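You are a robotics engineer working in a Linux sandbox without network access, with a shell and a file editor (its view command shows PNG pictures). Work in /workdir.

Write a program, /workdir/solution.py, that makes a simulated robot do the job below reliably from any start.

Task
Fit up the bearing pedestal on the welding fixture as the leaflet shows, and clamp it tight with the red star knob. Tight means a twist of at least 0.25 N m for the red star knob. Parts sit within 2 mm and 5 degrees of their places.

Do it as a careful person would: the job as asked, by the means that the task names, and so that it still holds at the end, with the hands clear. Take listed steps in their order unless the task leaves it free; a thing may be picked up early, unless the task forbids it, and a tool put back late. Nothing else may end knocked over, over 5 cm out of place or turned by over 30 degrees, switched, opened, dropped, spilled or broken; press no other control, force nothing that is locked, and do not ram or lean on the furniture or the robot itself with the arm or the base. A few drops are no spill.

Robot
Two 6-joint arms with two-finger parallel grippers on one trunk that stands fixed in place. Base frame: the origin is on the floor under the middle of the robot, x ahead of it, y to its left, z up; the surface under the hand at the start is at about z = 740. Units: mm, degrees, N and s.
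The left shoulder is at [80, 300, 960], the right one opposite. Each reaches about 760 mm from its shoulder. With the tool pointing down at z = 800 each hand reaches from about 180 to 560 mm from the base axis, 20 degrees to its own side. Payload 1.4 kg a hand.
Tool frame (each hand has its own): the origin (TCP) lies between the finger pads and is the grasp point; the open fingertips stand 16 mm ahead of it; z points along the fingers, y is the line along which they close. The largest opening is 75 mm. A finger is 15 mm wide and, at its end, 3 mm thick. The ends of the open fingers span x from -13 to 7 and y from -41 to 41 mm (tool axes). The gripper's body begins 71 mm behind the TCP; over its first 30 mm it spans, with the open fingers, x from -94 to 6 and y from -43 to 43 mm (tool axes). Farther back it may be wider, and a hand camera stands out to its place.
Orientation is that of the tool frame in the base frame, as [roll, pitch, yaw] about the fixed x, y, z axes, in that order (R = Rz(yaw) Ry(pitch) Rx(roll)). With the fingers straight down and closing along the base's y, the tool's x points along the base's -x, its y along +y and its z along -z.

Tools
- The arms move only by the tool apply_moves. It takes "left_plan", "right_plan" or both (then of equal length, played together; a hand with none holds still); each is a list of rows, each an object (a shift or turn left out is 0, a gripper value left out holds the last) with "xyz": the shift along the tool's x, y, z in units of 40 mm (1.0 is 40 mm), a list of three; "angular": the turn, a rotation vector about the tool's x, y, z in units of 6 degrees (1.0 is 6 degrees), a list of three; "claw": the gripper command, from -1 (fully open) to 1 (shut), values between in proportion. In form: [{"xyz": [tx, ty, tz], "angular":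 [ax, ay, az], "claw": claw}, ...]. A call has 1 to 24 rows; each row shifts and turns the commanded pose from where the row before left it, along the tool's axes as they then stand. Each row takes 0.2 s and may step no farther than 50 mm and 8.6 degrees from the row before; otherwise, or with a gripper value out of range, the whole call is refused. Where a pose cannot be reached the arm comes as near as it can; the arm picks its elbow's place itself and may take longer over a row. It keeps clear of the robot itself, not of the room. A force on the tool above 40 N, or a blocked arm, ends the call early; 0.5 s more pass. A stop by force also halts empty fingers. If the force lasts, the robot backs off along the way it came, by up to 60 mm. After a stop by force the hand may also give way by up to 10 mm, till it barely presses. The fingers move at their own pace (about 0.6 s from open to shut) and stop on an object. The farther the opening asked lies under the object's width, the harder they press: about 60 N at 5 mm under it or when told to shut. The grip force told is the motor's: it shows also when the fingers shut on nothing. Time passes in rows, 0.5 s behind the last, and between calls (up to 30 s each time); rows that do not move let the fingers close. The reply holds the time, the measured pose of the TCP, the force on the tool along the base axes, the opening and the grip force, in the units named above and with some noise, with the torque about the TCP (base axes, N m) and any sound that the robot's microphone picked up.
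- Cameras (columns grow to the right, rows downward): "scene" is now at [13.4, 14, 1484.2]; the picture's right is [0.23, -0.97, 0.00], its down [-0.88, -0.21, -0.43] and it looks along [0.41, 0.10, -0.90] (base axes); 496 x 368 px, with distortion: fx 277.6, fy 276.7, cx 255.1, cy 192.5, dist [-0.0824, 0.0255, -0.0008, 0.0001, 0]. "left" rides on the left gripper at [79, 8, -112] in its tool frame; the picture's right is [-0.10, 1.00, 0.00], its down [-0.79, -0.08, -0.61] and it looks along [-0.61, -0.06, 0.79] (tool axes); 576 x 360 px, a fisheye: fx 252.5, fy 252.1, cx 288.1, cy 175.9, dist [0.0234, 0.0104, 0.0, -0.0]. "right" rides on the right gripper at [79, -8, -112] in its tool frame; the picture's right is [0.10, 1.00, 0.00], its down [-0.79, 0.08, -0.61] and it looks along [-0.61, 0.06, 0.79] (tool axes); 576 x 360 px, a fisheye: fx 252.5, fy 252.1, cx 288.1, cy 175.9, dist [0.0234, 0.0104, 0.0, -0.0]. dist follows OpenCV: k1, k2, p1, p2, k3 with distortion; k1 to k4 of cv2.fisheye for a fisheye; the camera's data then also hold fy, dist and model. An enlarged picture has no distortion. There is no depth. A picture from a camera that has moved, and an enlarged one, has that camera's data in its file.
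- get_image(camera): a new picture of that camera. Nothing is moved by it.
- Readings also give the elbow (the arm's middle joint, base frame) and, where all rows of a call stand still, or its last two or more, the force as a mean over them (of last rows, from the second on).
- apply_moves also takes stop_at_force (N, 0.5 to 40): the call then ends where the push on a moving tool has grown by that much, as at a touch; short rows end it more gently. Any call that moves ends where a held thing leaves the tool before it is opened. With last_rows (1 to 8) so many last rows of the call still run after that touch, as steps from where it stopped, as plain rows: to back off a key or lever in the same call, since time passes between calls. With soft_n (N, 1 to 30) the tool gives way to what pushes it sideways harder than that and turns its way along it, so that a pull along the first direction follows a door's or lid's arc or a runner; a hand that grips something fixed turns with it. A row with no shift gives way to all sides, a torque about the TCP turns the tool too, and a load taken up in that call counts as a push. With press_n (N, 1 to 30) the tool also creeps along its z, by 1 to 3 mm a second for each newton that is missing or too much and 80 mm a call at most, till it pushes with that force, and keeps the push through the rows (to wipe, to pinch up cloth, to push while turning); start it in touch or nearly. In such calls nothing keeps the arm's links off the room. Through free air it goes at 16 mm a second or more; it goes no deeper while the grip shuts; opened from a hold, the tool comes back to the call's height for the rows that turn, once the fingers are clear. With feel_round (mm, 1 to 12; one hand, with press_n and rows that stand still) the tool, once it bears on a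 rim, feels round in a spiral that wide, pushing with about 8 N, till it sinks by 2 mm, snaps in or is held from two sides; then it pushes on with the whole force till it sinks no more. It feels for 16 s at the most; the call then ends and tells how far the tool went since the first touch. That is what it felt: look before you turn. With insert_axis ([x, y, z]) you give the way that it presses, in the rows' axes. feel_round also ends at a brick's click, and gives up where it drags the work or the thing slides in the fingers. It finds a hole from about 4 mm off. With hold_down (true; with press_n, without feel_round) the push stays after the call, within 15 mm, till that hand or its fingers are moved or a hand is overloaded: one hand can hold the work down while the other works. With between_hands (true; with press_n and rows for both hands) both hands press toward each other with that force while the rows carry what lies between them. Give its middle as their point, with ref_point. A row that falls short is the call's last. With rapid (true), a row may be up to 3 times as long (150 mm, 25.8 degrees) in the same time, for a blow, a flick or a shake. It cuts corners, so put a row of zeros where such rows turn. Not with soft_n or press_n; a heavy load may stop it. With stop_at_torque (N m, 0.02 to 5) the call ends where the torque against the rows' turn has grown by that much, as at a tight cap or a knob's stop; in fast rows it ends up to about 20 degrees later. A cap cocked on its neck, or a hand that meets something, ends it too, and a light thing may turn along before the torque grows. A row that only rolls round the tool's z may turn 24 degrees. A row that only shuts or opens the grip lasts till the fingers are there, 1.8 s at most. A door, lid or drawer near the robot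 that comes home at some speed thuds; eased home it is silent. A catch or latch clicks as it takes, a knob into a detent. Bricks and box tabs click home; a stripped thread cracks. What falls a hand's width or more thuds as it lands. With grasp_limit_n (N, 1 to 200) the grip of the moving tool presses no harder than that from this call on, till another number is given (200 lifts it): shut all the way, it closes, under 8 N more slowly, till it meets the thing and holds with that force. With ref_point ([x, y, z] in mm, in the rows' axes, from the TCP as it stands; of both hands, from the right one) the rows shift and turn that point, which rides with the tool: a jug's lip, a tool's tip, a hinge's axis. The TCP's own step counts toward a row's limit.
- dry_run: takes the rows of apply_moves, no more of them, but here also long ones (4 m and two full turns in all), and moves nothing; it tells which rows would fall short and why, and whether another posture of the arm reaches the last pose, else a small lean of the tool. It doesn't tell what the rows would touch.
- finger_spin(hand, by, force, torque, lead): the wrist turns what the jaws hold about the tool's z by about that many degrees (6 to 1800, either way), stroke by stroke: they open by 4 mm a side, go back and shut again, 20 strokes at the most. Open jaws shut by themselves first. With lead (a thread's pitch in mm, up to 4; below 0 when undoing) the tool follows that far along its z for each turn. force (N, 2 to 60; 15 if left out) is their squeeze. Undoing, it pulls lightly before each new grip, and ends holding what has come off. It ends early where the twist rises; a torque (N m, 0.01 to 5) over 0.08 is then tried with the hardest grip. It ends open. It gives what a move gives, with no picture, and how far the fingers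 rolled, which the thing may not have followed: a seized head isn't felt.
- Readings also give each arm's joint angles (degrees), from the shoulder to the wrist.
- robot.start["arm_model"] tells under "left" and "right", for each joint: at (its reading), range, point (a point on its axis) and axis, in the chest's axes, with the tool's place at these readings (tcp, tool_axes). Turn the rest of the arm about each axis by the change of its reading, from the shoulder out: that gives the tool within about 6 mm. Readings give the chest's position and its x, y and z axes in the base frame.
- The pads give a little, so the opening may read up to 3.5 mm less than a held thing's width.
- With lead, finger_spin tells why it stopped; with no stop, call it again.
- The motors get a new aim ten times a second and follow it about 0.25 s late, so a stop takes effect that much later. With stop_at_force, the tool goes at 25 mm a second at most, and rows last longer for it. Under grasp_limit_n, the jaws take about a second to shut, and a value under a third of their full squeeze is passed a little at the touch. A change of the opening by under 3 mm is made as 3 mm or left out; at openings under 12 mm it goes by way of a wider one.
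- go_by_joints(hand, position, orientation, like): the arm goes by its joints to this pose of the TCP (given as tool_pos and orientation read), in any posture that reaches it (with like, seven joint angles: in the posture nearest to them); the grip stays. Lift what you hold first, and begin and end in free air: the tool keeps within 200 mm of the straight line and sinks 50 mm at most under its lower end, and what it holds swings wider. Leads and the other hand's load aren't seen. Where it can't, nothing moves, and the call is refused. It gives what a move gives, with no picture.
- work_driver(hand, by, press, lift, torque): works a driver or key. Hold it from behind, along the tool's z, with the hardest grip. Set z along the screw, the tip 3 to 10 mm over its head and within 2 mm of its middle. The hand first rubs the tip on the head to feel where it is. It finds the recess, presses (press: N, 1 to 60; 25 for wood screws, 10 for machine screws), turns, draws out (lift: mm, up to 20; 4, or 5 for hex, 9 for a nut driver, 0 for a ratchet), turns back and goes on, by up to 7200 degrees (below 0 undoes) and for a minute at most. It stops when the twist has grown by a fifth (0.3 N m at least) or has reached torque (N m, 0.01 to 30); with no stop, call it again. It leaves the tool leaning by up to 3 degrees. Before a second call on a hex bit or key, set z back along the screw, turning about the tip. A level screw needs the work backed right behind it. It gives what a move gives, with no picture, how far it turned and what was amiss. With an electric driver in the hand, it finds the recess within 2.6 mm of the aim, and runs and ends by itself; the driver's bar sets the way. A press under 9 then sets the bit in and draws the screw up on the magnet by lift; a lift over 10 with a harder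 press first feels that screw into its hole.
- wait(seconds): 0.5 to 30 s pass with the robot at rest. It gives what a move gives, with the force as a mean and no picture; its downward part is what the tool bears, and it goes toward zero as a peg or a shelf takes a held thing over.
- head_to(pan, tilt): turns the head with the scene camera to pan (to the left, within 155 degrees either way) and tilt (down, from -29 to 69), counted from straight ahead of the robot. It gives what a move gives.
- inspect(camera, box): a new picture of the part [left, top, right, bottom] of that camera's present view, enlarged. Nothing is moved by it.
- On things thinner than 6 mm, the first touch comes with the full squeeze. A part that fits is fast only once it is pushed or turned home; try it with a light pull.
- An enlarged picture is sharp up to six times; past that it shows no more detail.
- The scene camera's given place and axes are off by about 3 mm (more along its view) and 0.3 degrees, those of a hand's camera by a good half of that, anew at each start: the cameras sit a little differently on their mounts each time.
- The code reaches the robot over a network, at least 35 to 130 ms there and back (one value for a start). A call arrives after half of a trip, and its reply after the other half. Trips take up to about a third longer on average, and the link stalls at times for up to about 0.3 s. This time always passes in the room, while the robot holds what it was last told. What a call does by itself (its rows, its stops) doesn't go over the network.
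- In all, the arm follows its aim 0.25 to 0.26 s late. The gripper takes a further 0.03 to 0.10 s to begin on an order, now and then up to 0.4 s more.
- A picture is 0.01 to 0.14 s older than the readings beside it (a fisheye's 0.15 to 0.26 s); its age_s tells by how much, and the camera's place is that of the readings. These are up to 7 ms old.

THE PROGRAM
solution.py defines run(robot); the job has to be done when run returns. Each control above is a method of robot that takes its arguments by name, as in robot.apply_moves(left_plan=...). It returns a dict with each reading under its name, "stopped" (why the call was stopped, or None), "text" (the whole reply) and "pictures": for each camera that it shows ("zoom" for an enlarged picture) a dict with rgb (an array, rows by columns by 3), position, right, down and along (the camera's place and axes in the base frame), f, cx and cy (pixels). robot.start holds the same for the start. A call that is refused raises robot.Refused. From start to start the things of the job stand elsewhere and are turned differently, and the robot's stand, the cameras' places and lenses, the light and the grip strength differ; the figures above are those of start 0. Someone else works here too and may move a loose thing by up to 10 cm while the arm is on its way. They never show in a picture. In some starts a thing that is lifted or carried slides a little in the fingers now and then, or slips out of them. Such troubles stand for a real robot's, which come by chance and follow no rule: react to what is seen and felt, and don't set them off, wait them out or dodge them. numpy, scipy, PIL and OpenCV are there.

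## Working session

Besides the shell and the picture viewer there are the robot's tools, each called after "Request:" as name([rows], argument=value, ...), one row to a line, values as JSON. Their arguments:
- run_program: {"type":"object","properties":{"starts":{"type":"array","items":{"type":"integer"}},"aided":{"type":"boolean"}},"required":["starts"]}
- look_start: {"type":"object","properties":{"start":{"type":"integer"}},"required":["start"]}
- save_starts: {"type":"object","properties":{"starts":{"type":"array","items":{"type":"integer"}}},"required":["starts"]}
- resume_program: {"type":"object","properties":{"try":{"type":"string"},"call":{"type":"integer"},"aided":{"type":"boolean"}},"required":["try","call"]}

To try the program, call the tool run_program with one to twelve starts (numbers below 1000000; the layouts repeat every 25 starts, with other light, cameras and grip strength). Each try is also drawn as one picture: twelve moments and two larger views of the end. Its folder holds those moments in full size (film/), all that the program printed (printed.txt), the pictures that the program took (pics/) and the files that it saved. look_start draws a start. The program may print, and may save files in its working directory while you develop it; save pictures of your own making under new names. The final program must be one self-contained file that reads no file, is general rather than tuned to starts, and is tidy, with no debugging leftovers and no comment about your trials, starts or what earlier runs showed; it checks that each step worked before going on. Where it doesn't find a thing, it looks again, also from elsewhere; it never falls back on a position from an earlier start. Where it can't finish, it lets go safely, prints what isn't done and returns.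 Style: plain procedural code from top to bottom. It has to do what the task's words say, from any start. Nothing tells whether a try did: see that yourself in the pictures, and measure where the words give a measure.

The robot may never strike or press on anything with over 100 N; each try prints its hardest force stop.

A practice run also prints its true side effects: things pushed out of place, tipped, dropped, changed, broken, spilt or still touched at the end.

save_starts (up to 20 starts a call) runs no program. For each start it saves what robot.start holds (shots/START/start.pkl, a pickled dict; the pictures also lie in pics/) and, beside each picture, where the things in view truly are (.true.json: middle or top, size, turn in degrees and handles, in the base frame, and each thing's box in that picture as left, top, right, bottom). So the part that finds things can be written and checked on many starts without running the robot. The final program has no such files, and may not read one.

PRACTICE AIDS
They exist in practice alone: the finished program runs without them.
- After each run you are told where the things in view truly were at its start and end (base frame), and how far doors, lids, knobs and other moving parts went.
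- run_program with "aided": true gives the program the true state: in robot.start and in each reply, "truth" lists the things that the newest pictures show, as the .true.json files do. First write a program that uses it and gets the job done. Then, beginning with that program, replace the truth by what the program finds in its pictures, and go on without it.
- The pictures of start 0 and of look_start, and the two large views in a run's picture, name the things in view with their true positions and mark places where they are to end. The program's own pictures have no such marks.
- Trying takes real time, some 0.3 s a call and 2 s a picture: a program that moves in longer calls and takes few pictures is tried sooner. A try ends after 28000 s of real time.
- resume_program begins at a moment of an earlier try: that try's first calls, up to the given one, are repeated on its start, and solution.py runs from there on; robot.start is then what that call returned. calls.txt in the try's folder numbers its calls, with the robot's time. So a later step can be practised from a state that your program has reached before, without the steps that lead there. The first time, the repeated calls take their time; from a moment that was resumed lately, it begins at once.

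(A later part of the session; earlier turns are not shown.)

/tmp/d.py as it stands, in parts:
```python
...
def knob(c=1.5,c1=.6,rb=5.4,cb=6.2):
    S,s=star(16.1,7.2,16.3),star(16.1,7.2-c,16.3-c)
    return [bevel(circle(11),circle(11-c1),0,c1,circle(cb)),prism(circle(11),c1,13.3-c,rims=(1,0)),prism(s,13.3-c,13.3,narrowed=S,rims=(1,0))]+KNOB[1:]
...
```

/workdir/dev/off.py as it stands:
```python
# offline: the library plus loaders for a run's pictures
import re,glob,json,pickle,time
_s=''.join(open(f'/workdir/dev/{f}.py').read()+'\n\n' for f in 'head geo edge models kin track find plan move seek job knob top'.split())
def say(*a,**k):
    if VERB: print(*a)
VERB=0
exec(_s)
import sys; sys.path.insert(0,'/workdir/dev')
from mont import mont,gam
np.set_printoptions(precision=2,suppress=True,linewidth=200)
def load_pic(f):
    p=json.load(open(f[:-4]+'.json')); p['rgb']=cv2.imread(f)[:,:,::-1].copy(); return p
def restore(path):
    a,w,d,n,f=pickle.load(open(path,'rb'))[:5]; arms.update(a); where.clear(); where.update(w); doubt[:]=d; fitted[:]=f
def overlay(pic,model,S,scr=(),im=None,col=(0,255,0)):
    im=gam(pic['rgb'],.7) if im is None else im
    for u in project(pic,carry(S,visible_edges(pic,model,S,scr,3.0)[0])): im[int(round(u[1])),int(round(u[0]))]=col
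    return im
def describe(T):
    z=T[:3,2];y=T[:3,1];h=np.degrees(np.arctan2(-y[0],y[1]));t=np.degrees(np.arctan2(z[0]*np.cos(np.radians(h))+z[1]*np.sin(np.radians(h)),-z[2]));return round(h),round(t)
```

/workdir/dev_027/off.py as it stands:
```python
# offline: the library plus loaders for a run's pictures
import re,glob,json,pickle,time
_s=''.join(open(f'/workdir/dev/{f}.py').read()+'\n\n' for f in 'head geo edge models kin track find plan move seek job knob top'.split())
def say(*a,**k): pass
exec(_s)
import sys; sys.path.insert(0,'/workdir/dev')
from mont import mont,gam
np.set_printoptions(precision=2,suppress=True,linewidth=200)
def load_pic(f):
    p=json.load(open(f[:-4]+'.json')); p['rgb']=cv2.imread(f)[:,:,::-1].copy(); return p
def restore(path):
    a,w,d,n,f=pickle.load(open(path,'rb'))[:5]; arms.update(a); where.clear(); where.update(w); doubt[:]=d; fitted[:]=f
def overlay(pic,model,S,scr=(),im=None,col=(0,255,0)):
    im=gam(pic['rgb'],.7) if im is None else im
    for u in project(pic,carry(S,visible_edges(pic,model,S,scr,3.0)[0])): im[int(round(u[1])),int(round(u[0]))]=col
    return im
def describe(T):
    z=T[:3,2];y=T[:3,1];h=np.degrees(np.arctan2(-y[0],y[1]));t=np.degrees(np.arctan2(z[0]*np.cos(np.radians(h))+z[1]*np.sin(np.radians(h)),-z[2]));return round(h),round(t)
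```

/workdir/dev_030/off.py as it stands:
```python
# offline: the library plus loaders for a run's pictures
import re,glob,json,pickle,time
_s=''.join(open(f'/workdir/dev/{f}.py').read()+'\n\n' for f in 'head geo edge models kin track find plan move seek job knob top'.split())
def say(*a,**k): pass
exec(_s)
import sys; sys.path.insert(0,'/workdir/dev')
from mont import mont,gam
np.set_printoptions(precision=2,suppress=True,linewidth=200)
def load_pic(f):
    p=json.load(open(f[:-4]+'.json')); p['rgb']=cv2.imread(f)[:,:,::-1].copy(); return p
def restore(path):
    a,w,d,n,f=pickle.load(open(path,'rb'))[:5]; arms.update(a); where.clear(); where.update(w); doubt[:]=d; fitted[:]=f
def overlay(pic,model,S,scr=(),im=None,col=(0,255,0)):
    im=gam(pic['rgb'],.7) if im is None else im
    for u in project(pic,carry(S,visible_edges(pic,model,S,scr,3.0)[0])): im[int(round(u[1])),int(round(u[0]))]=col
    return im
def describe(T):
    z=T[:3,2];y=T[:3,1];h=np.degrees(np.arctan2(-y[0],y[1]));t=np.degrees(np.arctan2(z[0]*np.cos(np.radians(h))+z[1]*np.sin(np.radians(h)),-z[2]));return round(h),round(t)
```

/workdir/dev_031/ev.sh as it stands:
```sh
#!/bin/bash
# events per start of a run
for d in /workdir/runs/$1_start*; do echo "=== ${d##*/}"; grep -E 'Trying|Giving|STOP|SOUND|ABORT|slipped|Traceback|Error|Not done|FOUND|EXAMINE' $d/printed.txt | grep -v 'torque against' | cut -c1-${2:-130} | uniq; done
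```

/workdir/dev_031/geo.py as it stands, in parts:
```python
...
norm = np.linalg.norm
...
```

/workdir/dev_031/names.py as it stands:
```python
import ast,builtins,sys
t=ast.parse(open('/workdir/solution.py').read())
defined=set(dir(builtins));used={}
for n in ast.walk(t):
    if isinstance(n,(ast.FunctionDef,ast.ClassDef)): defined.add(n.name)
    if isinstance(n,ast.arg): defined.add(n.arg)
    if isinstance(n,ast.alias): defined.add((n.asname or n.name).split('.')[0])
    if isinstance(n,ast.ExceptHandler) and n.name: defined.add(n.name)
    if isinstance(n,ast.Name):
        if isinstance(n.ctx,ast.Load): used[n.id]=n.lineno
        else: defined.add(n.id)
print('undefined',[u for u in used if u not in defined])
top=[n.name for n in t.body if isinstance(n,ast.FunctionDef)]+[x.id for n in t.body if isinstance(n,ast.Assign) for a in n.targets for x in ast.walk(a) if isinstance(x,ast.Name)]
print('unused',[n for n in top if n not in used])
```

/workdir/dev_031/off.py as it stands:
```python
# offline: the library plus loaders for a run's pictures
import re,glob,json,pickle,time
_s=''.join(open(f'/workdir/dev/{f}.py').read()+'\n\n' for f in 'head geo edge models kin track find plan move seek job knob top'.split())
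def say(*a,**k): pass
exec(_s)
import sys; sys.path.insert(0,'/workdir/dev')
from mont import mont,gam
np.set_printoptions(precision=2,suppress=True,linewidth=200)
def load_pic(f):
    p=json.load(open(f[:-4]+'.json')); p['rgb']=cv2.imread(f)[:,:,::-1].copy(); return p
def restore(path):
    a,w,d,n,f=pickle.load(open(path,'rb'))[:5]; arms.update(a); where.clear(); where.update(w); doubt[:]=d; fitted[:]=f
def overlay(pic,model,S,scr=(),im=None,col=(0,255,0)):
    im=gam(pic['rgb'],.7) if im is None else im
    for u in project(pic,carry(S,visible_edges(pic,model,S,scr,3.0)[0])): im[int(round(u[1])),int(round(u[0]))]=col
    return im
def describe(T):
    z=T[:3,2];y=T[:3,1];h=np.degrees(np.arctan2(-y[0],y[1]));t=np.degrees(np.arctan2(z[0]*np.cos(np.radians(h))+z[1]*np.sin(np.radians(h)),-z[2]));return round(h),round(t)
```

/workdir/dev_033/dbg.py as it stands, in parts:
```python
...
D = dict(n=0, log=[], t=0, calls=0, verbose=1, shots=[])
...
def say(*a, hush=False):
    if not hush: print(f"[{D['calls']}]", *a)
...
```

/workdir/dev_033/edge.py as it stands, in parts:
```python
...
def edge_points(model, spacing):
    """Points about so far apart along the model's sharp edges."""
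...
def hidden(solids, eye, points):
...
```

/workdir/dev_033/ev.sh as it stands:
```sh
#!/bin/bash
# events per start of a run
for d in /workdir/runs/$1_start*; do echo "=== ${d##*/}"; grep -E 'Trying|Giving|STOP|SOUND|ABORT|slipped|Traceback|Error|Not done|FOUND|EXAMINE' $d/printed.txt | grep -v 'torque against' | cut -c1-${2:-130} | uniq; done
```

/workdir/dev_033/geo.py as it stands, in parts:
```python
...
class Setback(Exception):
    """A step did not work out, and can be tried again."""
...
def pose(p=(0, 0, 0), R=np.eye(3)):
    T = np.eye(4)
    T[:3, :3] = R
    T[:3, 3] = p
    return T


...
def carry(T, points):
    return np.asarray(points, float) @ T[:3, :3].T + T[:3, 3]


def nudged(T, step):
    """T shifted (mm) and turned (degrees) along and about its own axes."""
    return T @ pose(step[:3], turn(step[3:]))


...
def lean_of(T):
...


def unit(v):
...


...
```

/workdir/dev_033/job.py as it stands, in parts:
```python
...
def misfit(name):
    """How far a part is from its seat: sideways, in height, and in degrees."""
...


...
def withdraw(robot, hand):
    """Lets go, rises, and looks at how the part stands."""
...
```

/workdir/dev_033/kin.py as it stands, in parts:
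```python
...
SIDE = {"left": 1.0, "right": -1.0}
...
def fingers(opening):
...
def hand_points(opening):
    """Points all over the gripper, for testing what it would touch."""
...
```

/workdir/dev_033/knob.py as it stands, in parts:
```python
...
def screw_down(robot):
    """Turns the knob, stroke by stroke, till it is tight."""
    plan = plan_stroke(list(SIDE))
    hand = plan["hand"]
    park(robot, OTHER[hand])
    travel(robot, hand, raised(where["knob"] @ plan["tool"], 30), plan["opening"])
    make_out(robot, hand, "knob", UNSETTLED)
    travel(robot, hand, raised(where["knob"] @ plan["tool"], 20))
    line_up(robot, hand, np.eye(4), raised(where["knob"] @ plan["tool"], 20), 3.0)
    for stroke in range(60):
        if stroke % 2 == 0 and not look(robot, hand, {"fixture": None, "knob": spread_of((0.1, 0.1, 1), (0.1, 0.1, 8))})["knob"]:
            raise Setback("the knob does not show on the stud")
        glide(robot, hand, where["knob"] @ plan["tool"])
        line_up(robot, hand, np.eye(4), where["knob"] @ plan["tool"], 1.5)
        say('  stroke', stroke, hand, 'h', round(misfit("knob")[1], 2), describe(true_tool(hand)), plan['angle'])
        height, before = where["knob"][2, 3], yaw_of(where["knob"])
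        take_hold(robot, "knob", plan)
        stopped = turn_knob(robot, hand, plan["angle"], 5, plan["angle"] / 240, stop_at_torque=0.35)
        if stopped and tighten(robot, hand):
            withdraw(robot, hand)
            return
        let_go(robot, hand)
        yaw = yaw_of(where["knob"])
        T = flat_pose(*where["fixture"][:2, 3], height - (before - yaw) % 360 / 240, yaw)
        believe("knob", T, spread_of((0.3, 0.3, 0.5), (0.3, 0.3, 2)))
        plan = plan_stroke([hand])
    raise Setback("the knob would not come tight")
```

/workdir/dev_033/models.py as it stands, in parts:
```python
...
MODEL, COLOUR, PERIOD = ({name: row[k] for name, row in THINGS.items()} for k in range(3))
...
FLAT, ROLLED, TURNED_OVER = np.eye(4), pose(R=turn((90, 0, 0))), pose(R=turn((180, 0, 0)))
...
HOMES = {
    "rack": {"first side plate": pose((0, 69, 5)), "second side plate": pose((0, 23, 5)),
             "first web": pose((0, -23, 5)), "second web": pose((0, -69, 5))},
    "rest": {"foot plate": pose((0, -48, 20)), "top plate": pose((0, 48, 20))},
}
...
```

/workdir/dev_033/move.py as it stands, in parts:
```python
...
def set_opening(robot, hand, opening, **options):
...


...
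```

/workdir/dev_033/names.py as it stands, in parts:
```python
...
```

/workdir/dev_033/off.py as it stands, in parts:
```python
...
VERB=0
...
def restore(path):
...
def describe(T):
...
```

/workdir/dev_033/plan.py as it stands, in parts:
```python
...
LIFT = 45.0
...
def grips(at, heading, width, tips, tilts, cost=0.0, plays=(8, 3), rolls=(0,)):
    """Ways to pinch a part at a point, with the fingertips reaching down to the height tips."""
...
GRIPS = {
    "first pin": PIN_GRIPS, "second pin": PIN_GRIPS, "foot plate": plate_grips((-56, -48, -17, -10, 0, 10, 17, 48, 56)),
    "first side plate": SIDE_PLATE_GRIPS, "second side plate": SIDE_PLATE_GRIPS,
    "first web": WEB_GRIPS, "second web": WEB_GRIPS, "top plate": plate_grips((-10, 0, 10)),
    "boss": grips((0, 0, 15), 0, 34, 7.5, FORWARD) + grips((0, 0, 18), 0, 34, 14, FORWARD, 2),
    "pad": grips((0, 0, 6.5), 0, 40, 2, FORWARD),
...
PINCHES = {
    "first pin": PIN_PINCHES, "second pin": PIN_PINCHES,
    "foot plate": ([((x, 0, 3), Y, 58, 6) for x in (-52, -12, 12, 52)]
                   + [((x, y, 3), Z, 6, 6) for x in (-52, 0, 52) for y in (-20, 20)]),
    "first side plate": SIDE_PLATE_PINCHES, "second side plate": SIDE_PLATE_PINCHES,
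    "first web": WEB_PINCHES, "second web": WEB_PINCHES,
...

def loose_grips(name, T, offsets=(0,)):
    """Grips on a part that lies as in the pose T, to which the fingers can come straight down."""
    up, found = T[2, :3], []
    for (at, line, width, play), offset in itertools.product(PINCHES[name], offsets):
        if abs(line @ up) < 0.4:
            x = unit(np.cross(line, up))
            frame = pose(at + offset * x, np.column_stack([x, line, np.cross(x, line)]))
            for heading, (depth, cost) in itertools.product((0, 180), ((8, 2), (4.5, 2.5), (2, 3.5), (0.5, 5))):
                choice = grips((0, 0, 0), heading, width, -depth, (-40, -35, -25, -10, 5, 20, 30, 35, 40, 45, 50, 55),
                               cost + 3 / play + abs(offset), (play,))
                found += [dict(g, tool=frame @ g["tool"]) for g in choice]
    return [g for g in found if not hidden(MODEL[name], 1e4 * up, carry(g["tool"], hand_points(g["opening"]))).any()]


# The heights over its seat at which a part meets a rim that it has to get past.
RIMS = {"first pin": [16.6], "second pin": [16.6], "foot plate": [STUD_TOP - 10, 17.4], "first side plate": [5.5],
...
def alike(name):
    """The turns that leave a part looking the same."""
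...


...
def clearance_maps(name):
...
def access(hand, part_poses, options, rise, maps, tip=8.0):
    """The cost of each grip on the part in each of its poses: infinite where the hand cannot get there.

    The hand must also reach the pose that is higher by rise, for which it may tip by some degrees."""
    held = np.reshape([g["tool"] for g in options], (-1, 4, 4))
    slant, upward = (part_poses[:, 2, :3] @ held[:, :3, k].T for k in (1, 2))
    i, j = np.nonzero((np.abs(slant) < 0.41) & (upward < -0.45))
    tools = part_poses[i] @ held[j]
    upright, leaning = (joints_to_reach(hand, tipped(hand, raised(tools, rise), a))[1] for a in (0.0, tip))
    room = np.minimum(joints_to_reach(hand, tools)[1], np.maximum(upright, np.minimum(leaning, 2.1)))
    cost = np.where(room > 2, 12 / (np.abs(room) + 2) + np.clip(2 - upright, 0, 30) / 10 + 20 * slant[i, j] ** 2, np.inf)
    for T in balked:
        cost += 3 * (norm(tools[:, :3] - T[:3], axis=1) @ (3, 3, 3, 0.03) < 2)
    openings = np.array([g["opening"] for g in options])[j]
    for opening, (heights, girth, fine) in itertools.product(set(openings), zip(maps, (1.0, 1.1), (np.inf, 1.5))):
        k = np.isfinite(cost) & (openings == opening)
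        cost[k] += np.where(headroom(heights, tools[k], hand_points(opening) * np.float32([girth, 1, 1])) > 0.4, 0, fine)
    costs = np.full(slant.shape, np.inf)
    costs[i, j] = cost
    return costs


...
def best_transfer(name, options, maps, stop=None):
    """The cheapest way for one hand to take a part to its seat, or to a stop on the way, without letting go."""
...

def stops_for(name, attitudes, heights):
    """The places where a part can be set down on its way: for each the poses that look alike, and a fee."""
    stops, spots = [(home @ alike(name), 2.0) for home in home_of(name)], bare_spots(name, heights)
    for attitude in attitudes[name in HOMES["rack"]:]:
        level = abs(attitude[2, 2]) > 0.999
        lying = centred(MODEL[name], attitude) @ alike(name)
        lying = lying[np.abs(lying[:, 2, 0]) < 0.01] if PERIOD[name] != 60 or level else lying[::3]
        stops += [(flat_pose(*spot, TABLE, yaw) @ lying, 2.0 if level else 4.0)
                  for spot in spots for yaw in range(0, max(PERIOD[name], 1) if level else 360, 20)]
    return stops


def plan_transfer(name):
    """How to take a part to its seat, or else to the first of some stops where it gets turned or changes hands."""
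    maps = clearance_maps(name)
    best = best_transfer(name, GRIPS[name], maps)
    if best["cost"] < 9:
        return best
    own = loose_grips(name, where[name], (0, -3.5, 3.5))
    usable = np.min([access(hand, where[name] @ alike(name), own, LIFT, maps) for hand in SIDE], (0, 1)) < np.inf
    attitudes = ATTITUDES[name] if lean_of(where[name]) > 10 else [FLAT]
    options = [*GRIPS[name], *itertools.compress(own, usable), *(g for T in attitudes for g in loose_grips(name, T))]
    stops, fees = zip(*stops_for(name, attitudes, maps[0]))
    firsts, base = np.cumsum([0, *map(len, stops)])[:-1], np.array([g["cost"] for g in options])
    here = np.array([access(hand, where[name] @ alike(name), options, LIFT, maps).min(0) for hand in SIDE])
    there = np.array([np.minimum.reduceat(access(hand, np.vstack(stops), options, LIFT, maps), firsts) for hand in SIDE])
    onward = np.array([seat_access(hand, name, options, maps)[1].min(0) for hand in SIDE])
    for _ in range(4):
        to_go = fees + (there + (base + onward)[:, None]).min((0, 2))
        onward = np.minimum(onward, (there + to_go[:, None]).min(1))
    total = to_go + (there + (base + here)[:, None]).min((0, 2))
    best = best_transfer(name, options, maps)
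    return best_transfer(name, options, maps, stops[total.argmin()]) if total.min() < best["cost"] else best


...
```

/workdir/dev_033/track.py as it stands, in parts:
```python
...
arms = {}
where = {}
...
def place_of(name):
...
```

```bash
cd /workdir/dev; python3 - <<'E'
s=open('plan.py').read()
old=s[s.index('def loose_grips'):s.index('# The heights over its seat')]
new='''LOOSE_TILTS = (-40, -35, -25, -10, 5, 20, 30, 35, 40, 45, 50, 55)


def loose_grips(name, T, slips=((0, 0, 0, 0),)):
    """Grips on a part that lies as in the pose T. Each slip shifts them along the part (mm) and turns them a little."""
    up, found = T[2, :3], []
    for at, line, width, play in (pinch for pinch in PINCHES[name] if abs(pinch[1] @ up) < 0.4):
        x = unit(np.cross(line, up))
        frame = pose(at, np.column_stack([x, line, np.cross(x, line)]))
        choice = [g for heading in (0, 180) for depth, cost in ((8, 2), (4.5, 2.5), (2, 3.5), (0.5, 5))
                  for g in grips((0, 0, 0), heading, width, -depth, LOOSE_TILTS, cost + 3 / play, (play,))]
        for shift, *angles in slips:
            slipped = nudged(frame, (shift, 0, 0, *angles))
            found += [dict(g, tool=slipped @ g["tool"], cost=g["cost"] + abs(shift) + norm(angles) / 2) for g in choice]
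    return found


def from_above(name, T, options):
    """Those grips on a part in the pose T to which the fingers can come straight down."""
    return [g for g in options if not hidden(MODEL[name], 1e4 * T[2, :3], carry(g["tool"], hand_points(g["opening"]))).any()]


'''
s=s.replace(old,'\n'.join(new.split('\n')))
s=s.replace('''    held = np.reshape([g["tool"] for g in options], (-1, 4, 4))
''','''    if len(part_poses) > 1 and len(part_poses) * len(options) > 60000:
        return np.vstack([access(hand, half, options, rise, maps, tip) for half in np.array_split(part_poses, 2)])
    held = np.reshape([g["tool"] for g in options], (-1, 4, 4))
''')
old=s[s.index('def plan_transfer'):s.index('    stops, fees = zip')]
new='''def grips_as_it_lies(name, maps):
    """The best grips that a hand can get on a part where it lies: square ones if there are enough, else skewed ones too."""
    found = []
    for slips in ([(shift, 0, 0, 0) for shift in (0, -3.5, 3.5)],
                  itertools.product([0], (0, -7, 7), (-2, 2), (-3.5, 3.5))):
        options = loose_grips(name, where[name], list(slips))
        cost = np.min([access(hand, where[name] @ alike(name), options, LIFT, maps) for hand in SIDE], (0, 1))
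        found += from_above(name, where[name], list(itertools.compress(options, np.isfinite(cost))))
        if len(found) > 10:
            break
    return found


def plan_transfer(name):
    """How to take a part to its seat, or else to the first of some stops where it gets turned or changes hands."""
    maps = clearance_maps(name)
    best = best_transfer(name, GRIPS[name], maps)
    if best["cost"] < 9:
        return best
    attitudes = stands_of(name) if lean_of(where[name]) > 10 else [FLAT]
    options = GRIPS[name] + grips_as_it_lies(name, maps) + [g for T in attitudes for g in from_above(name, T, loose_grips(name, T))]
'''
s=s.replace(old,new)
s=s.replace('''def stops_for(name, attitudes, heights):''','''def stands_of(name):
    """The attitudes in which a part may be set down."""
    return [FLAT] if name in HOMES["rest"] else [FLAT, ROLLED]


def stops_for(name, attitudes, heights):''')
open('plan.py','w').write(s)
E
grep -n "ATTITUDES" plan.py; sed -n '/^def stops_for/,/^def grips_as/p' plan.py
```

```text
283:    stops = stops_for(name, ATTITUDES[name], maps[0])
def stops_for(name, attitudes, heights):
    """The places where a part can be set down on its way: for each the poses that look alike, and a fee."""
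    stops, spots = [(home @ alike(name), 2.0) for home in home_of(name)], bare_spots(name, heights)
    for attitude in attitudes[name in HOMES["rack"]:]:
        level = abs(attitude[2, 2]) > 0.999
        lying = centred(MODEL[name], attitude) @ alike(name)
        lying = lying[np.abs(lying[:, 2, 0]) < 0.01] if PERIOD[name] != 60 or level else lying[::3]
        stops += [(flat_pose(*spot, TABLE, yaw) @ lying, 2.0 if level else 4.0)
                  for spot in spots for yaw in range(0, max(PERIOD[name], 1) if level else 360, 20)]
    return stops


def grips_as_it_lies(name, maps):
```

```bash
cd /workdir; cat > /tmp/w.py <<'E'
exec(open('/workdir/dev/off.py').read())
import resource
restore('/workdir/runs/033_start4/cp_631.pkl')
L=pickle.load(open('/workdir/runs/033_start4/looks.pkl','rb'))
for call in (642,653,668):
    e=[l for l in L if l['call']==call and l['name']=='pad'][0]
    where.clear();where.update(e['where']);t0=time.time()
    for h in arms: arms[h]['error']=e['arms'][h]['error']
    p=plan_transfer('pad');T=where['pad']@p['tool']
    print(call,p['hand'],p['cost'],describe(T),np.degrees(np.arcsin(T[2,1])),carry(T,edge_points(fingers(40),3))[:,2].min(),p['opening'],p['direct'],time.time()-t0)
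print(resource.getrusage(0).ru_maxrss//1024)
E
OMP_NUM_THREADS=1 python3 /tmp/w.py; echo 'import resource;print("peak",resource.getrusage(0).ru_maxrss//1024)' >> /tmp/v.py;  OMP_NUM_THREADS=1 timeout 400 python3 /tmp/v.py s 3,4,74,76,79,10
```

```text
642 left 10.669574912061648 (-4, 29) 0.22019529749171549 744.9827289674383 54 False 8.729891538619995
653 left 10.698705668226093 (-4, 28) 0.05242690815432922 745.0246394570592 54 False 8.625391006469727
668 left 9.189124068988432 (-4, 28) -0.5828924789640235 744.2853718734598 54 False 9.874855041503906
245
3 L20 [-269. -373.  740.] x202 t90 y-150  first pin FAIL;  6
4 L18 [-122.   99.  740.] x346 t180 y29  knob:l50,-40/7w46>>90 knob:l-40,50/5w46>>0 knob:r15,15/1  83
74 L5 [ 64.  26. 775.] x542 t90 y1  pad FAIL;  8
76 L14 [163. 206. 740.] x630 t180 y-100  boss:l50,-40/8w34>>90 boss:r45,-45/10  23
79 L3 [-119.   -3.  740.] x347 t180 y13  knob:l50,-40/7w46>>90 knob:l50,-40/6w46>>0 knob:l25,25/1  76
10 L19 [-116.  -20.  740.] x360 t180 y54  knob:l50,-40/7w46>>90 knob:r50,-40/6w46>>0 knob:r15,15/1  70
peak 275
```

```bash
cd /workdir; (OMP_NUM_THREADS=1 timeout 1700 python3 /tmp/v.py 100 200 > /tmp/v1.txt 2>&1 &); OMP_NUM_THREADS=1 timeout 1700 python3 /tmp/v.py 200 300 > /tmp/v2.txt 2>&1; sleep 20; cat /tmp/v1.txt /tmp/v2.txt | wc -l; grep -E 'FAIL|LOOP|Error|peak' /tmp/v1.txt /tmp/v2.txt -h
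```

```text
Still running in the background as job /tmp/bash_jobs.1000/6a14feb6088d (pid 10795).
```

```bash
cat /tmp/bash_jobs.1000/6a14feb6088d/stdout; cat /tmp/v1.txt /tmp/v2.txt | wc -l; ps aux | grep v.py | wc -l
```

```text
198
127 L13 [ 89.  16. 740.] x559 t75 y-32  first pin FAIL;  5
147 L2 [126.   9. 740.] x644 t90 y30  knob FAIL;  26
194 L23 [ 99.  15. 740.] x570 t0 y-84  pad FAIL;  6
249 L17 [ 61. -30. 776.] x581 t180 y148  knob FAIL;  30
255 L5 [162. 159. 740.] x639 t180 y-151  boss FAIL;  9
peak 278
202
1
```

```bash
cd /workdir; cat > /tmp/inject.py <<'E'
# development only: lets chosen parts go in mid-move, to exercise the recovery
D['spare'] = 22
_steer = steer
def steer(robot, hand, way, touching=False, **options):
    if 'drops' not in D:
        D['rng'] = rng = np.random.default_rng(int(abs(sum(robot.start['left_joint angles']) * 1e3 + robot.start['pictures']['scene']['f'] * 1e4)) + SALT)
        D['drops'] = {str(rng.choice(group)): int(rng.choice([1, 2, 3, 4], p=[.45, .2, .3, .05])) for group in GROUPS}
        say('DROPS', D['drops'])
    name = arms[hand]['holds']
    if name in D['drops'] and len(way) > 3 and not touching:
        D['drops'][name] -= 1
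        if D['drops'][name] <= 0:
            del D['drops'][name]
            k = int(D['rng'].integers(len(way) // 3, len(way)))
            _steer(robot, hand, way[:k])
            say('DROP', name, place_of(name)[:3, 3], 'fixture', where['fixture'][:2, 3])
            set_opening(robot, hand, min(arms[hand]['opening'] + (3 if arms[hand]['grip']['width'] == 47 else 8), 75)); set_opening(robot, hand, 0)
            return 'left'
    return _steer(robot, hand, way, touching, **options)
GROUPS = [('first side plate', 'second side plate'), ('first web', 'second web'), ('boss', 'boss', 'pad'), ('knob',)]
SALT = 0
E
python3 - <<'E'
s=open('/workdir/dev/knob.py').read()
s=s.replace('''            withdraw(robot, hand)
            return
        let_go''','''            withdraw(robot, hand)
            if misfit("knob")[1] > 3:
                raise Setback("the knob binds before it bears on the pad")
            return
        let_go''')
open('/workdir/dev/knob.py','w').write(s)
E
sed -i "s/|FOUND|EXAMINE'/|FOUND|DROP '/; s/torque against/torque grew/" dev/ev.sh; ./build.sh /tmp/inject.py; python3 dev/names.py; df -h /workdir | tail -1; du -sh runs
```

```text
undefined []
unused []
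/dev/vda        252G  9.0G   73G  11% /
7.3G	runs
```

Request:
run_program(starts=[60,61,63,64,65,66,68,70,73,74])

```text
start 60: the program ran to its end; ended at 782 s after 448 calls; force stops 8, the hardest at 50 N; side effects: none; picture: runs/034_start60/film.png
truly, at the start (base frame, mm): locating pin middle [432.0, -111.0, 762.0], turned 70.0 degrees; locating pin middle [649.0, -158.0, 762.0], turned 107.0 degrees; foot plate middle [426.0, 220.0, 763.0], turned -98.0 degrees; top plate middle [521.0, 206.0, 763.0], turned -98.0 degrees; side plate middle [547.0, -296.0, 774.0], turned -96.0 degrees; cross web middle [456.0, -286.0, 769.0], turned -96.0 degrees; side plate middle [593.0, -301.0, 774.0], turned -96.0 degrees; cross web middle [502.0, -291.0, 769.0], turned -96.0 degrees; turned boss middle [297.0, 204.0, 751.0], turned -172.0 degrees; copper clamp pad middle [313.0, 83.0, 745.0], turned -99.0 degrees; red star knob middle [351.0, -15.0, 753.0], turned 123.0 degrees; pin holder middle [365.0, -305.0, 751.0], turned -90.0 degrees; new tip middle [430.0, 390.0, 767.0], turned -90.0 degrees; tip holder middle [430.0, 390.0, 747.0], turned -90.0 degrees; plate rest middle [473.0, 213.0, 750.0], turned -98.0 degrees; plate holder middle [525.0, -294.0, 749.0], turned -96.0 degrees
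truly, at the end (base frame, mm): locating pin middle [520.0, -10.0, 781.0], turned 29.0 degrees; locating pin middle [520.0, -110.0, 781.0], turned 148.0 degrees; foot plate middle [520.0, -60.0, 789.0], turned -90.0 degrees; top plate middle [521.0, 206.0, 763.0], turned -98.0 degrees; side plate middle [545.0, -296.0, 775.0], turned -96.0 degrees; cross web middle [456.0, -286.0, 769.0], turned -96.0 degrees; side plate middle [377.0, -535.0, 743.0], turned -47.0 degrees; cross web middle [502.0, -291.0, 769.0], turned -96.0 degrees; turned boss middle [297.0, 204.0, 751.0], turned -172.0 degrees; copper clamp pad middle [313.0, 83.0, 745.0], turned -99.0 degrees; red star knob middle [351.0, -15.0, 753.0], turned 123.0 degrees; rusty flat bar middle [115.0, -792.0, 826.0], turned -88.0 degrees; rusty flat bar middle [43.0, -791.0, 826.0], turned -86.0 degrees; rusty flat bar middle [187.0, -789.0, 826.0], turned -88.0 degrees; rusty flat bar middle [257.0, -791.0, 826.0], turned -93.0 degrees; gas nozzle middle [430.0, 540.0, 856.0], turned -90.0 degrees
...........................................................................................................................................................................................................................................................................................................................................................................................................................................................................................................................................................................................................................................................................................................................................................................................................................................................................................................................................................................................................................................................................................................................................................................................................................................................................................................................................................................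.............................................................................................................................................................................................................................................................................................................................................................................................................................................................................................................................................................................................................................................................................................................................................................................................................................................................................................................................................................................................................................................................................................................................................................................................. END 448 real 851 fitted 3

start 61: the program ran to its end; ended at 1488 s after 934 calls; force stops 0; side effects: none; picture: runs/034_start61/film.png
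truly, at the start (base frame, mm): locating pin middle [559.0, -74.0, 762.0], turned 7.0 degrees; locating pin middle [362.0, -97.0, 762.0], turned 176.0 degrees; foot plate middle [430.0, 119.0, 763.0], turned -116.0 degrees; top plate middle [516.0, 76.0, 763.0], turned -116.0 degrees; side plate middle [527.0, -362.0, 774.0], turned -81.0 degrees; cross web middle [436.0, -376.0, 769.0], turned -81.0 degrees; side plate middle [573.0, -355.0, 774.0], turned -81.0 degrees; cross web middle [482.0, -369.0, 769.0], turned -81.0 degrees; turned boss middle [341.0, -32.0, 751.0], turned 134.0 degrees; copper clamp pad middle [277.0, 207.0, 745.0], turned -149.0 degrees; red star knob middle [268.0, -137.0, 753.0], turned 99.0 degrees; new tip middle [380.0, 340.0, 767.0], turned -90.0 degrees; tip holder middle [380.0, 340.0, 747.0], turned -90.0 degrees; burnt tip middle [380.0, 490.0, 869.0], turned -90.0 degrees; gas nozzle middle [380.0, 490.0, 856.0], turned -90.0 degrees; scrap tray middle [540.0, 350.0, 754.0], turned -90.0 degrees
truly, at the end (base frame, mm): foot plate middle [470.0, -110.0, 789.0], turned -90.0 degrees; top plate middle [470.0, -111.0, 843.0], turned -90.0 degrees; side plate middle [452.0, -111.0, 816.0], turned -90.0 degrees; side plate middle [488.0, -111.0, 816.0], turned -90.0 degrees; cross web middle [470.0, -84.0, 816.0], turned 0.0 degrees; turned boss middle [471.0, -111.0, 851.0], turned 125.0 degrees; copper clamp pad middle [470.0, -110.0, 867.0], turned 138.0 degrees; red star knob middle [470.0, -110.0, 885.0], turned 15.0 degrees; rusty flat bar middle [65.0, -842.0, 826.0], turned -88.0 degrees; rusty flat bar middle [137.0, -839.0, 826.0], turned -88.0 degrees; rusty flat bar middle [-7.0, -841.0, 826.0], turned -86.0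 degrees; rusty flat bar middle [207.0, -841.0, 826.0], turned -93.0 degrees; gas nozzle middle [380.0, 490.0, 856.0], turned -90.0 degrees; pin holder middle [315.0, -355.0, 751.0], turned -90.0 degrees
....................................................................................................................................................................................................................................................................................................................................................................................................................................................................................................................................................................................................................................................................................................................................................................................................................................................................................................................................................................................................................................................................................................................................................................................................................................................................................................................................................................................................................................................................................................................................................................................................................................................................................................................................................................................................................................................................................................................................................................................................................................................................................................................................................................................................................................................................................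................................................................................................................................................................................................................................................................................... END 934 real 1597 fitted 12

start 63: the program ran to its end; ended at 1078 s after 669 calls; force stops 0; side effects: none; picture: runs/034_start63/film.png
truly, at the start (base frame, mm): locating pin middle [559.0, -21.0, 762.0], turned -107.0 degrees; locating pin middle [620.0, 1.0, 762.0], turned 68.0 degrees; foot plate middle [353.0, 323.0, 763.0], turned -83.0 degrees; top plate middle [448.0, 334.0, 763.0], turned -83.0 degrees; side plate middle [498.0, -249.0, 774.0], turned -96.0 degrees; cross web middle [407.0, -239.0, 769.0], turned -96.0 degrees; side plate middle [544.0, -255.0, 774.0], turned -96.0 degrees; cross web middle [453.0, -244.0, 769.0], turned -96.0 degrees; turned boss middle [342.0, 44.0, 751.0], turned 152.0 degrees; copper clamp pad middle [261.0, -93.0, 745.0], turned 39.0 degrees; red star knob middle [592.0, 294.0, 753.0], turned 45.0 degrees; plate rest middle [401.0, 329.0, 750.0], turned -83.0 degrees; plate holder middle [476.0, -247.0, 749.0], turned -96.0 degrees; pin holder middle [315.0, -205.0, 751.0], turned -90.0 degrees; new tip middle [380.0, 490.0, 767.0], turned -90.0 degrees; tip holder middle [380.0, 490.0, 747.0], turned -90.0 degrees
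truly, at the end (base frame, mm): locating pin middle [470.0, -10.0, 781.0], turned -68.0 degrees; locating pin middle [470.0, 90.0, 781.0], turned 51.0 degrees; foot plate middle [470.0, 40.0, 789.0], turned -90.0 degrees; top plate middle [448.0, 334.0, 763.0], turned -83.0 degrees; side plate middle [452.0, 40.0, 816.0], turned -89.0 degrees; cross web middle [470.0, 13.0, 816.0], turned 1.0 degrees; side plate middle [488.0, 40.0, 816.0], turned -90.0 degrees; cross web middle [470.0, 67.0, 816.0], turned 1.0 degrees; turned boss middle [342.0, 44.0, 751.0], turned 152.0 degrees; copper clamp pad middle [261.0, -93.0, 745.0], turned 39.0 degrees; red star knob middle [592.0, 294.0, 753.0], turned 45.0 degrees; rusty flat bar middle [65.0, -692.0, 826.0], turned -88.0 degrees; rusty flat bar middle [137.0, -689.0, 826.0], turned -88.0 degrees; rusty flat bar middle [-7.0, -691.0, 826.0], turned -86.0 degrees; rusty flat bar middle [207.0, -691.0, 826.0], turned -93.0 degrees; gas nozzle middle [380.0, 640.0, 856.0], turned -90.0 degrees
..............................................................................................................................................................................................................................................................................................................................................................................................................................................................................................................................................................................................................................................................................................................................................................................................................................................................................................................................................................................................................................................................................................................................................................................................................................................................................................................................................................................................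.......................................................................................................................................................................................................................................................................................................................................................................................................................................................................................................................................................................................................................................................................................................................................................................................................................................................................................................................................................................................................................................................................................................................................................................... END 669 real 1196 fitted 6

start 64: the program ran to its end; ended at 1756 s after 1012 calls; force stops 0; side effects: none; picture: runs/034_start64/film.png
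truly, at the start (base frame, mm): locating pin middle [277.0, -107.0, 762.0], turned 134.0 degrees; locating pin middle [379.0, -358.0, 762.0], turned -107.0 degrees; foot plate middle [406.0, 223.0, 763.0], turned -54.0 degrees; top plate middle [484.0, 279.0, 763.0], turned -54.0 degrees; side plate middle [542.0, -228.0, 774.0], turned -83.0 degrees; cross web middle [450.0, -239.0, 769.0], turned -83.0 degrees; side plate middle [587.0, -222.0, 774.0], turned -83.0 degrees; cross web middle [496.0, -233.0, 769.0], turned -83.0 degrees; turned boss middle [595.0, 250.0, 751.0], turned -53.0 degrees; copper clamp pad middle [293.0, 267.0, 745.0], turned -9.0 degrees; red star knob middle [356.0, -33.0, 753.0], turned 44.0 degrees; plate rest middle [445.0, 251.0, 750.0], turned -54.0 degrees; pin holder middle [315.0, -255.0, 751.0], turned -90.0 degrees; new tip middle [380.0, 440.0, 767.0], turned -90.0 degrees; plate holder middle [519.0, -230.0, 749.0], turned -83.0 degrees; tip holder middle [380.0, 440.0, 747.0], turned -90.0 degrees
truly, at the end (base frame, mm): locating pin middle [470.0, 40.0, 781.0], turned 127.0 degrees; foot plate middle [470.0, -10.0, 789.0], turned -91.0 degrees; top plate middle [470.0, -10.0, 843.0], turned -91.0 degrees; side plate middle [452.0, -10.0, 816.0], turned -91.0 degrees; cross web middle [470.0, -37.0, 816.0], turned 0.0 degrees; side plate middle [488.0, -10.0, 816.0], turned -91.0 degrees; cross web middle [470.0, 16.0, 816.0], turned 0.0 degrees; turned boss middle [470.0, -11.0, 851.0], turned -74.0 degrees; copper clamp pad middle [469.0, -10.0, 867.0], turned -118.0 degrees; red star knob middle [470.0, -10.0, 885.0], turned 86.0 degrees; rusty flat bar middle [65.0, -742.0, 826.0], turned -88.0 degrees; rusty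 flat bar middle [137.0, -739.0, 826.0], turned -88.0 degrees; rusty flat bar middle [-7.0, -741.0, 826.0], turned -86.0 degrees; rusty flat bar middle [207.0, -741.0, 826.0], turned -93.0 degrees; gas nozzle middle [380.0, 590.0, 856.0], turned -90.0 degrees; dull steel handle middle [127.0, -1002.0, 870.0], turned -73.0 degrees
....................................................................................................................................................................................................................................................................................................................................................................................................................................................................................................................................................................................................................................................................................................................................................................................................................................................................................................................................................................................................................................................................................................................................................................................................................................................................................................................................................................................................................................................................................................................................................................................................................................................................................................................................................................................................................................................................................................................................................................................................................................................................................................................................................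.................................................................................................................................................................................................................................................................................................................................................................................................................. END 1012 real 1897 fitted 12

start 65: the program ran to its end; ended at 1296 s after 747 calls; force stops 0; side effects: none; picture: runs/034_start65/film.png
truly, at the start (base frame, mm): locating pin middle [378.0, -405.0, 762.0], turned -174.0 degrees; locating pin middle [606.0, -383.0, 762.0], turned 132.0 degrees; foot plate middle [470.0, 257.0, 763.0], turned -122.0 degrees; top plate middle [551.0, 206.0, 763.0], turned -122.0 degrees; side plate middle [521.0, -285.0, 774.0], turned -87.0 degrees; cross web middle [429.0, -290.0, 769.0], turned -87.0 degrees; side plate middle [567.0, -283.0, 774.0], turned -87.0 degrees; cross web middle [475.0, -288.0, 769.0], turned -87.0 degrees; turned boss middle [374.0, 17.0, 751.0], turned -150.0 degrees; copper clamp pad middle [337.0, -68.0, 745.0], turned 79.0 degrees; red star knob middle [301.0, 134.0, 753.0], turned -24.0 degrees; pin holder middle [365.0, -305.0, 751.0], turned -90.0 degrees; new tip middle [430.0, 390.0, 767.0], turned -90.0 degrees; tip holder middle [430.0, 390.0, 747.0], turned -90.0 degrees; plate holder middle [498.0, -287.0, 749.0], turned -87.0 degrees; plate rest middle [511.0, 231.0, 750.0], turned -122.0 degrees
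truly, at the end (base frame, mm): locating pin middle [520.0, -110.0, 781.0], turned 147.0 degrees; locating pin middle [520.0, -10.0, 781.0], turned -32.0 degrees; foot plate middle [520.0, -60.0, 789.0], turned 90.0 degrees; top plate middle [551.0, 206.0, 763.0], turned -122.0 degrees; side plate middle [503.0, -60.0, 816.0], turned -90.0 degrees; cross web middle [429.0, -290.0, 769.0], turned -87.0 degrees; side plate middle [539.0, -60.0, 816.0], turned -91.0 degrees; cross web middle [521.0, -33.0, 816.0], turned -1.0 degrees; turned boss middle [374.0, 17.0, 751.0], turned -150.0 degrees; copper clamp pad middle [337.0, -68.0, 745.0], turned 79.0 degrees; red star knob middle [301.0, 134.0, 753.0], turned -24.0 degrees; rusty flat bar middle [115.0, -792.0, 826.0], turned -88.0 degrees; rusty flat bar middle [43.0, -791.0, 826.0], turned -86.0 degrees; rusty flat bar middle [187.0, -789.0, 826.0], turned -88.0 degrees; rusty flat bar middle [257.0, -791.0, 826.0], turned -93.0 degrees; gas nozzle middle [430.0, 540.0, 856.0], turned -90.0 degrees
...............................................................................................................................................................................................................................................................................................................................................................................................................................................................................................................................................................................................................................................................................................................................................................................................................................................................................................................................................................................................................................................................................................................................................................................................................................................................................................................................................................................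......................................................................................................................................................................................................................................................................................................................................................................................................................................................................................................................................................................................................................................................................................................................................................................................................................................................................................................................................................................................................................................................................................................................................................................................... END 747 real 1336 fitted 6

start 66: the program ran to its end; ended at 1553 s after 953 calls; force stops 0; side effects: none; picture: runs/034_start66/film.png
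truly, at the start (base frame, mm): locating pin middle [277.0, -113.0, 762.0], turned 96.0 degrees; locating pin middle [242.0, -236.0, 762.0], turned 125.0 degrees; foot plate middle [455.0, 150.0, 763.0], turned -95.0 degrees; top plate middle [551.0, 142.0, 763.0], turned -95.0 degrees; side plate middle [553.0, -283.0, 774.0], turned -84.0 degrees; cross web middle [461.0, -292.0, 769.0], turned -84.0 degrees; side plate middle [598.0, -279.0, 774.0], turned -84.0 degrees; cross web middle [507.0, -288.0, 769.0], turned -84.0 degrees; turned boss middle [348.0, -136.0, 751.0], turned 172.0 degrees; copper clamp pad middle [320.0, 170.0, 745.0], turned 74.0 degrees; red star knob middle [315.0, -27.0, 753.0], turned -4.0 degrees; new tip middle [380.0, 390.0, 767.0], turned -90.0 degrees; pin holder middle [315.0, -305.0, 751.0], turned -90.0 degrees; tip holder middle [380.0, 390.0, 747.0], turned -90.0 degrees; plate holder middle [530.0, -285.0, 749.0], turned -84.0 degrees; scrap tray middle [540.0, 400.0, 754.0], turned -90.0 degrees
truly, at the end (base frame, mm): locating pin middle [470.0, -10.0, 781.0], turned 86.0 degrees; foot plate middle [470.0, -60.0, 789.0], turned -90.0 degrees; top plate middle [470.0, -60.0, 843.0], turned -90.0 degrees; side plate middle [452.0, -60.0, 816.0], turned -90.0 degrees; cross web middle [470.0, -88.0, 816.0], turned 0.0 degrees; side plate middle [488.0, -60.0, 816.0], turned -90.0 degrees; cross web middle [471.0, -34.0, 816.0], turned 1.0 degrees; turned boss middle [470.0, -60.0, 851.0], turned -129.0 degrees; copper clamp pad middle [470.0, -60.0, 867.0], turned 77.0 degrees; red star knob middle [470.0, -60.0, 885.0], turned -57.0 degrees; rusty flat bar middle [65.0, -792.0, 826.0], turned -88.0 degrees; rusty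 flat bar middle [137.0, -789.0, 826.0], turned -88.0 degrees; rusty flat bar middle [-7.0, -791.0, 826.0], turned -86.0 degrees; rusty flat bar middle [207.0, -791.0, 826.0], turned -93.0 degrees; gas nozzle middle [380.0, 540.0, 856.0], turned -90.0 degrees; dull steel handle middle [127.0, -1052.0, 870.0], turned -73.0 degrees
....................................................................................................................................................................................................................................................................................................................................................................................................................................................................................................................................................................................................................................................................................................................................................................................................................................................................................................................................................................................................................................................................................................................................................................................................................................................................................................................................................................................................................................................................................................................................................................................................................................................................................................................................................................................................................................................................................................................................................................................................................................................................................................................................................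................................................................................................................................................................................................................................................................................................................................................................................................................... END 953 real 1672 fitted 12

start 68: the program ran to its end; ended at 1671 s after 1080 calls; force stops 0; side effects: none; picture: runs/034_start68/film.png
truly, at the start (base frame, mm): locating pin middle [385.0, -243.0, 762.0], turned -7.0 degrees; locating pin middle [305.0, -182.0, 762.0], turned 23.0 degrees; foot plate middle [491.0, 140.0, 763.0], turned -89.0 degrees; top plate middle [587.0, 142.0, 763.0], turned -89.0 degrees; side plate middle [483.0, -386.0, 774.0], turned -81.0 degrees; cross web middle [392.0, -400.0, 769.0], turned -81.0 degrees; side plate middle [528.0, -380.0, 774.0], turned -81.0 degrees; cross web middle [437.0, -393.0, 769.0], turned -81.0 degrees; turned boss middle [336.0, 250.0, 751.0], turned 152.0 degrees; copper clamp pad middle [241.0, -218.0, 745.0], turned -117.0 degrees; red star knob middle [338.0, 94.0, 753.0], turned -42.0 degrees; new tip middle [380.0, 340.0, 767.0], turned -90.0 degrees; tip holder middle [380.0, 340.0, 747.0], turned -90.0 degrees; pin holder middle [315.0, -355.0, 751.0], turned -90.0 degrees; plate holder middle [460.0, -390.0, 749.0], turned -81.0 degrees; burnt tip middle [380.0, 490.0, 869.0], turned -90.0 degrees
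truly, at the end (base frame, mm): locating pin middle [470.0, -60.0, 781.0], turned 26.0 degrees; foot plate middle [470.0, -110.0, 789.0], turned -90.0 degrees; top plate middle [470.0, -110.0, 843.0], turned -90.0 degrees; side plate middle [452.0, -110.0, 816.0], turned -90.0 degrees; cross web middle [470.0, -138.0, 816.0], turned 0.0 degrees; side plate middle [488.0, -110.0, 816.0], turned -90.0 degrees; cross web middle [471.0, -84.0, 816.0], turned 0.0 degrees; turned boss middle [389.0, 344.0, 766.0], turned 156.0 degrees; copper clamp pad middle [241.0, -218.0, 745.0], turned -117.0 degrees; red star knob middle [338.0, 94.0, 753.0], turned -42.0 degrees; rusty flat bar middle [65.0, -842.0, 826.0], turned -88.0 degrees; rusty flat bar middle [137.0, -839.0, 826.0], turned -88.0 degrees; rusty flat bar middle [-7.0, -841.0, 826.0], turned -86.0 degrees; rusty flat bar middle [207.0, -841.0, 826.0], turned -93.0 degrees; gas nozzle middle [380.0, 490.0, 856.0], turned -90.0 degrees; pin holder middle [315.0, -355.0, 751.0], turned -90.0 degrees
................................................................................................................................................................................................................................................................................................................................................................................................................................................................................................................................................................................................................................................................................................................................................................................................................................................................................................................................................................................................................................................................................................................................................................................................................................................................................................................................................................................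....................................................................................................................................................................................................................................................................................................................................................................................................................................................................................................................................................................................................................................................................................................................................................................................................................................................................................................................................................................................................................................................................................................................................................................................... END 1080 real 1994 fitted 8

start 70: the program ran to its end; ended at 950 s after 549 calls; force stops 0; side effects: none; picture: runs/034_start70/film.png
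truly, at the start (base frame, mm): locating pin middle [218.0, -424.0, 762.0], turned 35.0 degrees; locating pin middle [402.0, -446.0, 762.0], turned 165.0 degrees; foot plate middle [435.0, 180.0, 763.0], turned -58.0 degrees; top plate middle [516.0, 231.0, 763.0], turned -58.0 degrees; side plate middle [512.0, -297.0, 774.0], turned -85.0 degrees; cross web middle [421.0, -305.0, 769.0], turned -85.0 degrees; side plate middle [558.0, -293.0, 774.0], turned -85.0 degrees; cross web middle [466.0, -301.0, 769.0], turned -85.0 degrees; turned boss middle [329.0, 322.0, 751.0], turned 116.0 degrees; copper clamp pad middle [287.0, 33.0, 745.0], turned 48.0 degrees; red star knob middle [261.0, -171.0, 753.0], turned -142.0 degrees; new tip middle [380.0, 390.0, 767.0], turned -90.0 degrees; tip holder middle [380.0, 390.0, 747.0], turned -90.0 degrees; plate rest middle [475.0, 206.0, 750.0], turned -58.0 degrees; rusty flat bar middle [207.0, -791.0, 826.0], turned -93.0 degrees; scrap tray middle [540.0, 400.0, 754.0], turned -90.0 degrees
truly, at the end (base frame, mm): locating pin middle [470.0, -10.0, 781.0], turned -94.0 degrees; foot plate middle [470.0, -59.0, 789.0], turned -90.0 degrees; top plate middle [516.0, 231.0, 763.0], turned -58.0 degrees; side plate middle [452.0, -59.0, 816.0], turned -90.0 degrees; cross web middle [421.0, -305.0, 769.0], turned -85.0 degrees; side plate middle [488.0, -59.0, 816.0], turned -90.0 degrees; cross web middle [598.0, -373.0, 743.0], turned 21.0 degrees; turned boss middle [329.0, 322.0, 751.0], turned 116.0 degrees; copper clamp pad middle [287.0, 33.0, 745.0], turned 48.0 degrees; red star knob middle [261.0, -171.0, 753.0], turned -142.0 degrees; rusty flat bar middle [65.0, -792.0, 826.0], turned -88.0 degrees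; rusty flat bar middle [137.0, -789.0, 826.0], turned -88.0 degrees; rusty flat bar middle [-7.0, -791.0, 826.0], turned -86.0 degrees; rusty flat bar middle [207.0, -791.0, 826.0], turned -93.0 degrees; gas nozzle middle [380.0, 540.0, 856.0], turned -90.0 degrees; dull steel handle middle [127.0, -1052.0, 870.0], turned -73.0 degrees
.............................................................................................................................................................................................................................................................................................................................................................................................................................................................................................................................................................................................................................................................................................................................................................................................................................................................................................................................................................................................................................................................................................................................................................................................................................................................................................................................................................................................................................................................................................................................................................................................................................................................................................................................................................................................................................................................................................................................................................................................................................................................................................................................................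........................................................................................................................................................................................................................................................................................................................................................................................................................... END 549 real 1107 fitted 5

start 73: the program ran to its end; ended at 1254 s after 641 calls; force stops 0; side effects: none; picture: runs/034_start73/film.png
truly, at the start (base frame, mm): locating pin middle [341.0, -112.0, 762.0], turned 132.0 degrees; locating pin middle [612.0, -371.0, 762.0], turned 144.0 degrees; foot plate middle [362.0, 163.0, 763.0], turned -98.0 degrees; top plate middle [457.0, 150.0, 763.0], turned -98.0 degrees; side plate middle [494.0, -274.0, 774.0], turned -98.0 degrees; cross web middle [403.0, -261.0, 769.0], turned -98.0 degrees; side plate middle [540.0, -280.0, 774.0], turned -98.0 degrees; cross web middle [449.0, -268.0, 769.0], turned -98.0 degrees; turned boss middle [309.0, 279.0, 751.0], turned -79.0 degrees; copper clamp pad middle [339.0, 18.0, 745.0], turned 109.0 degrees; red star knob middle [246.0, 120.0, 753.0], turned -20.0 degrees; new tip middle [380.0, 390.0, 767.0], turned -90.0 degrees; plate holder middle [472.0, -271.0, 749.0], turned -98.0 degrees; pin holder middle [315.0, -305.0, 751.0], turned -90.0 degrees; tip holder middle [380.0, 390.0, 747.0], turned -90.0 degrees; plate rest middle [409.0, 157.0, 750.0], turned -98.0 degrees
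truly, at the end (base frame, mm): foot plate middle [470.0, -60.0, 789.0], turned -90.0 degrees; top plate middle [457.0, 150.0, 763.0], turned -98.0 degrees; side plate middle [500.0, -242.0, 781.0], turned -99.0 degrees; cross web middle [403.0, -262.0, 769.0], turned -98.0 degrees; side plate middle [493.0, -60.0, 816.0], turned -90.0 degrees; cross web middle [449.0, -268.0, 769.0], turned -98.0 degrees; turned boss middle [309.0, 279.0, 751.0], turned -79.0 degrees; copper clamp pad middle [339.0, 18.0, 745.0], turned 109.0 degrees; red star knob middle [246.0, 120.0, 753.0], turned -20.0 degrees; rusty flat bar middle [65.0, -792.0, 826.0], turned -88.0 degrees; rusty flat bar middle [137.0, -789.0, 826.0], turned -88.0 degrees; rusty flat bar middle [-7.0, -791.0, 826.0], turned -86.0 degrees; rusty flat bar middle [207.0, -791.0, 826.0], turned -93.0 degrees; gas nozzle middle [380.0, 540.0, 856.0], turned -90.0 degrees; dull steel handle middle [198.0, -1040.0, 870.0], turned 168.0 degrees; dull steel handle middle [127.0, -1052.0, 870.0], turned -73.0 degrees
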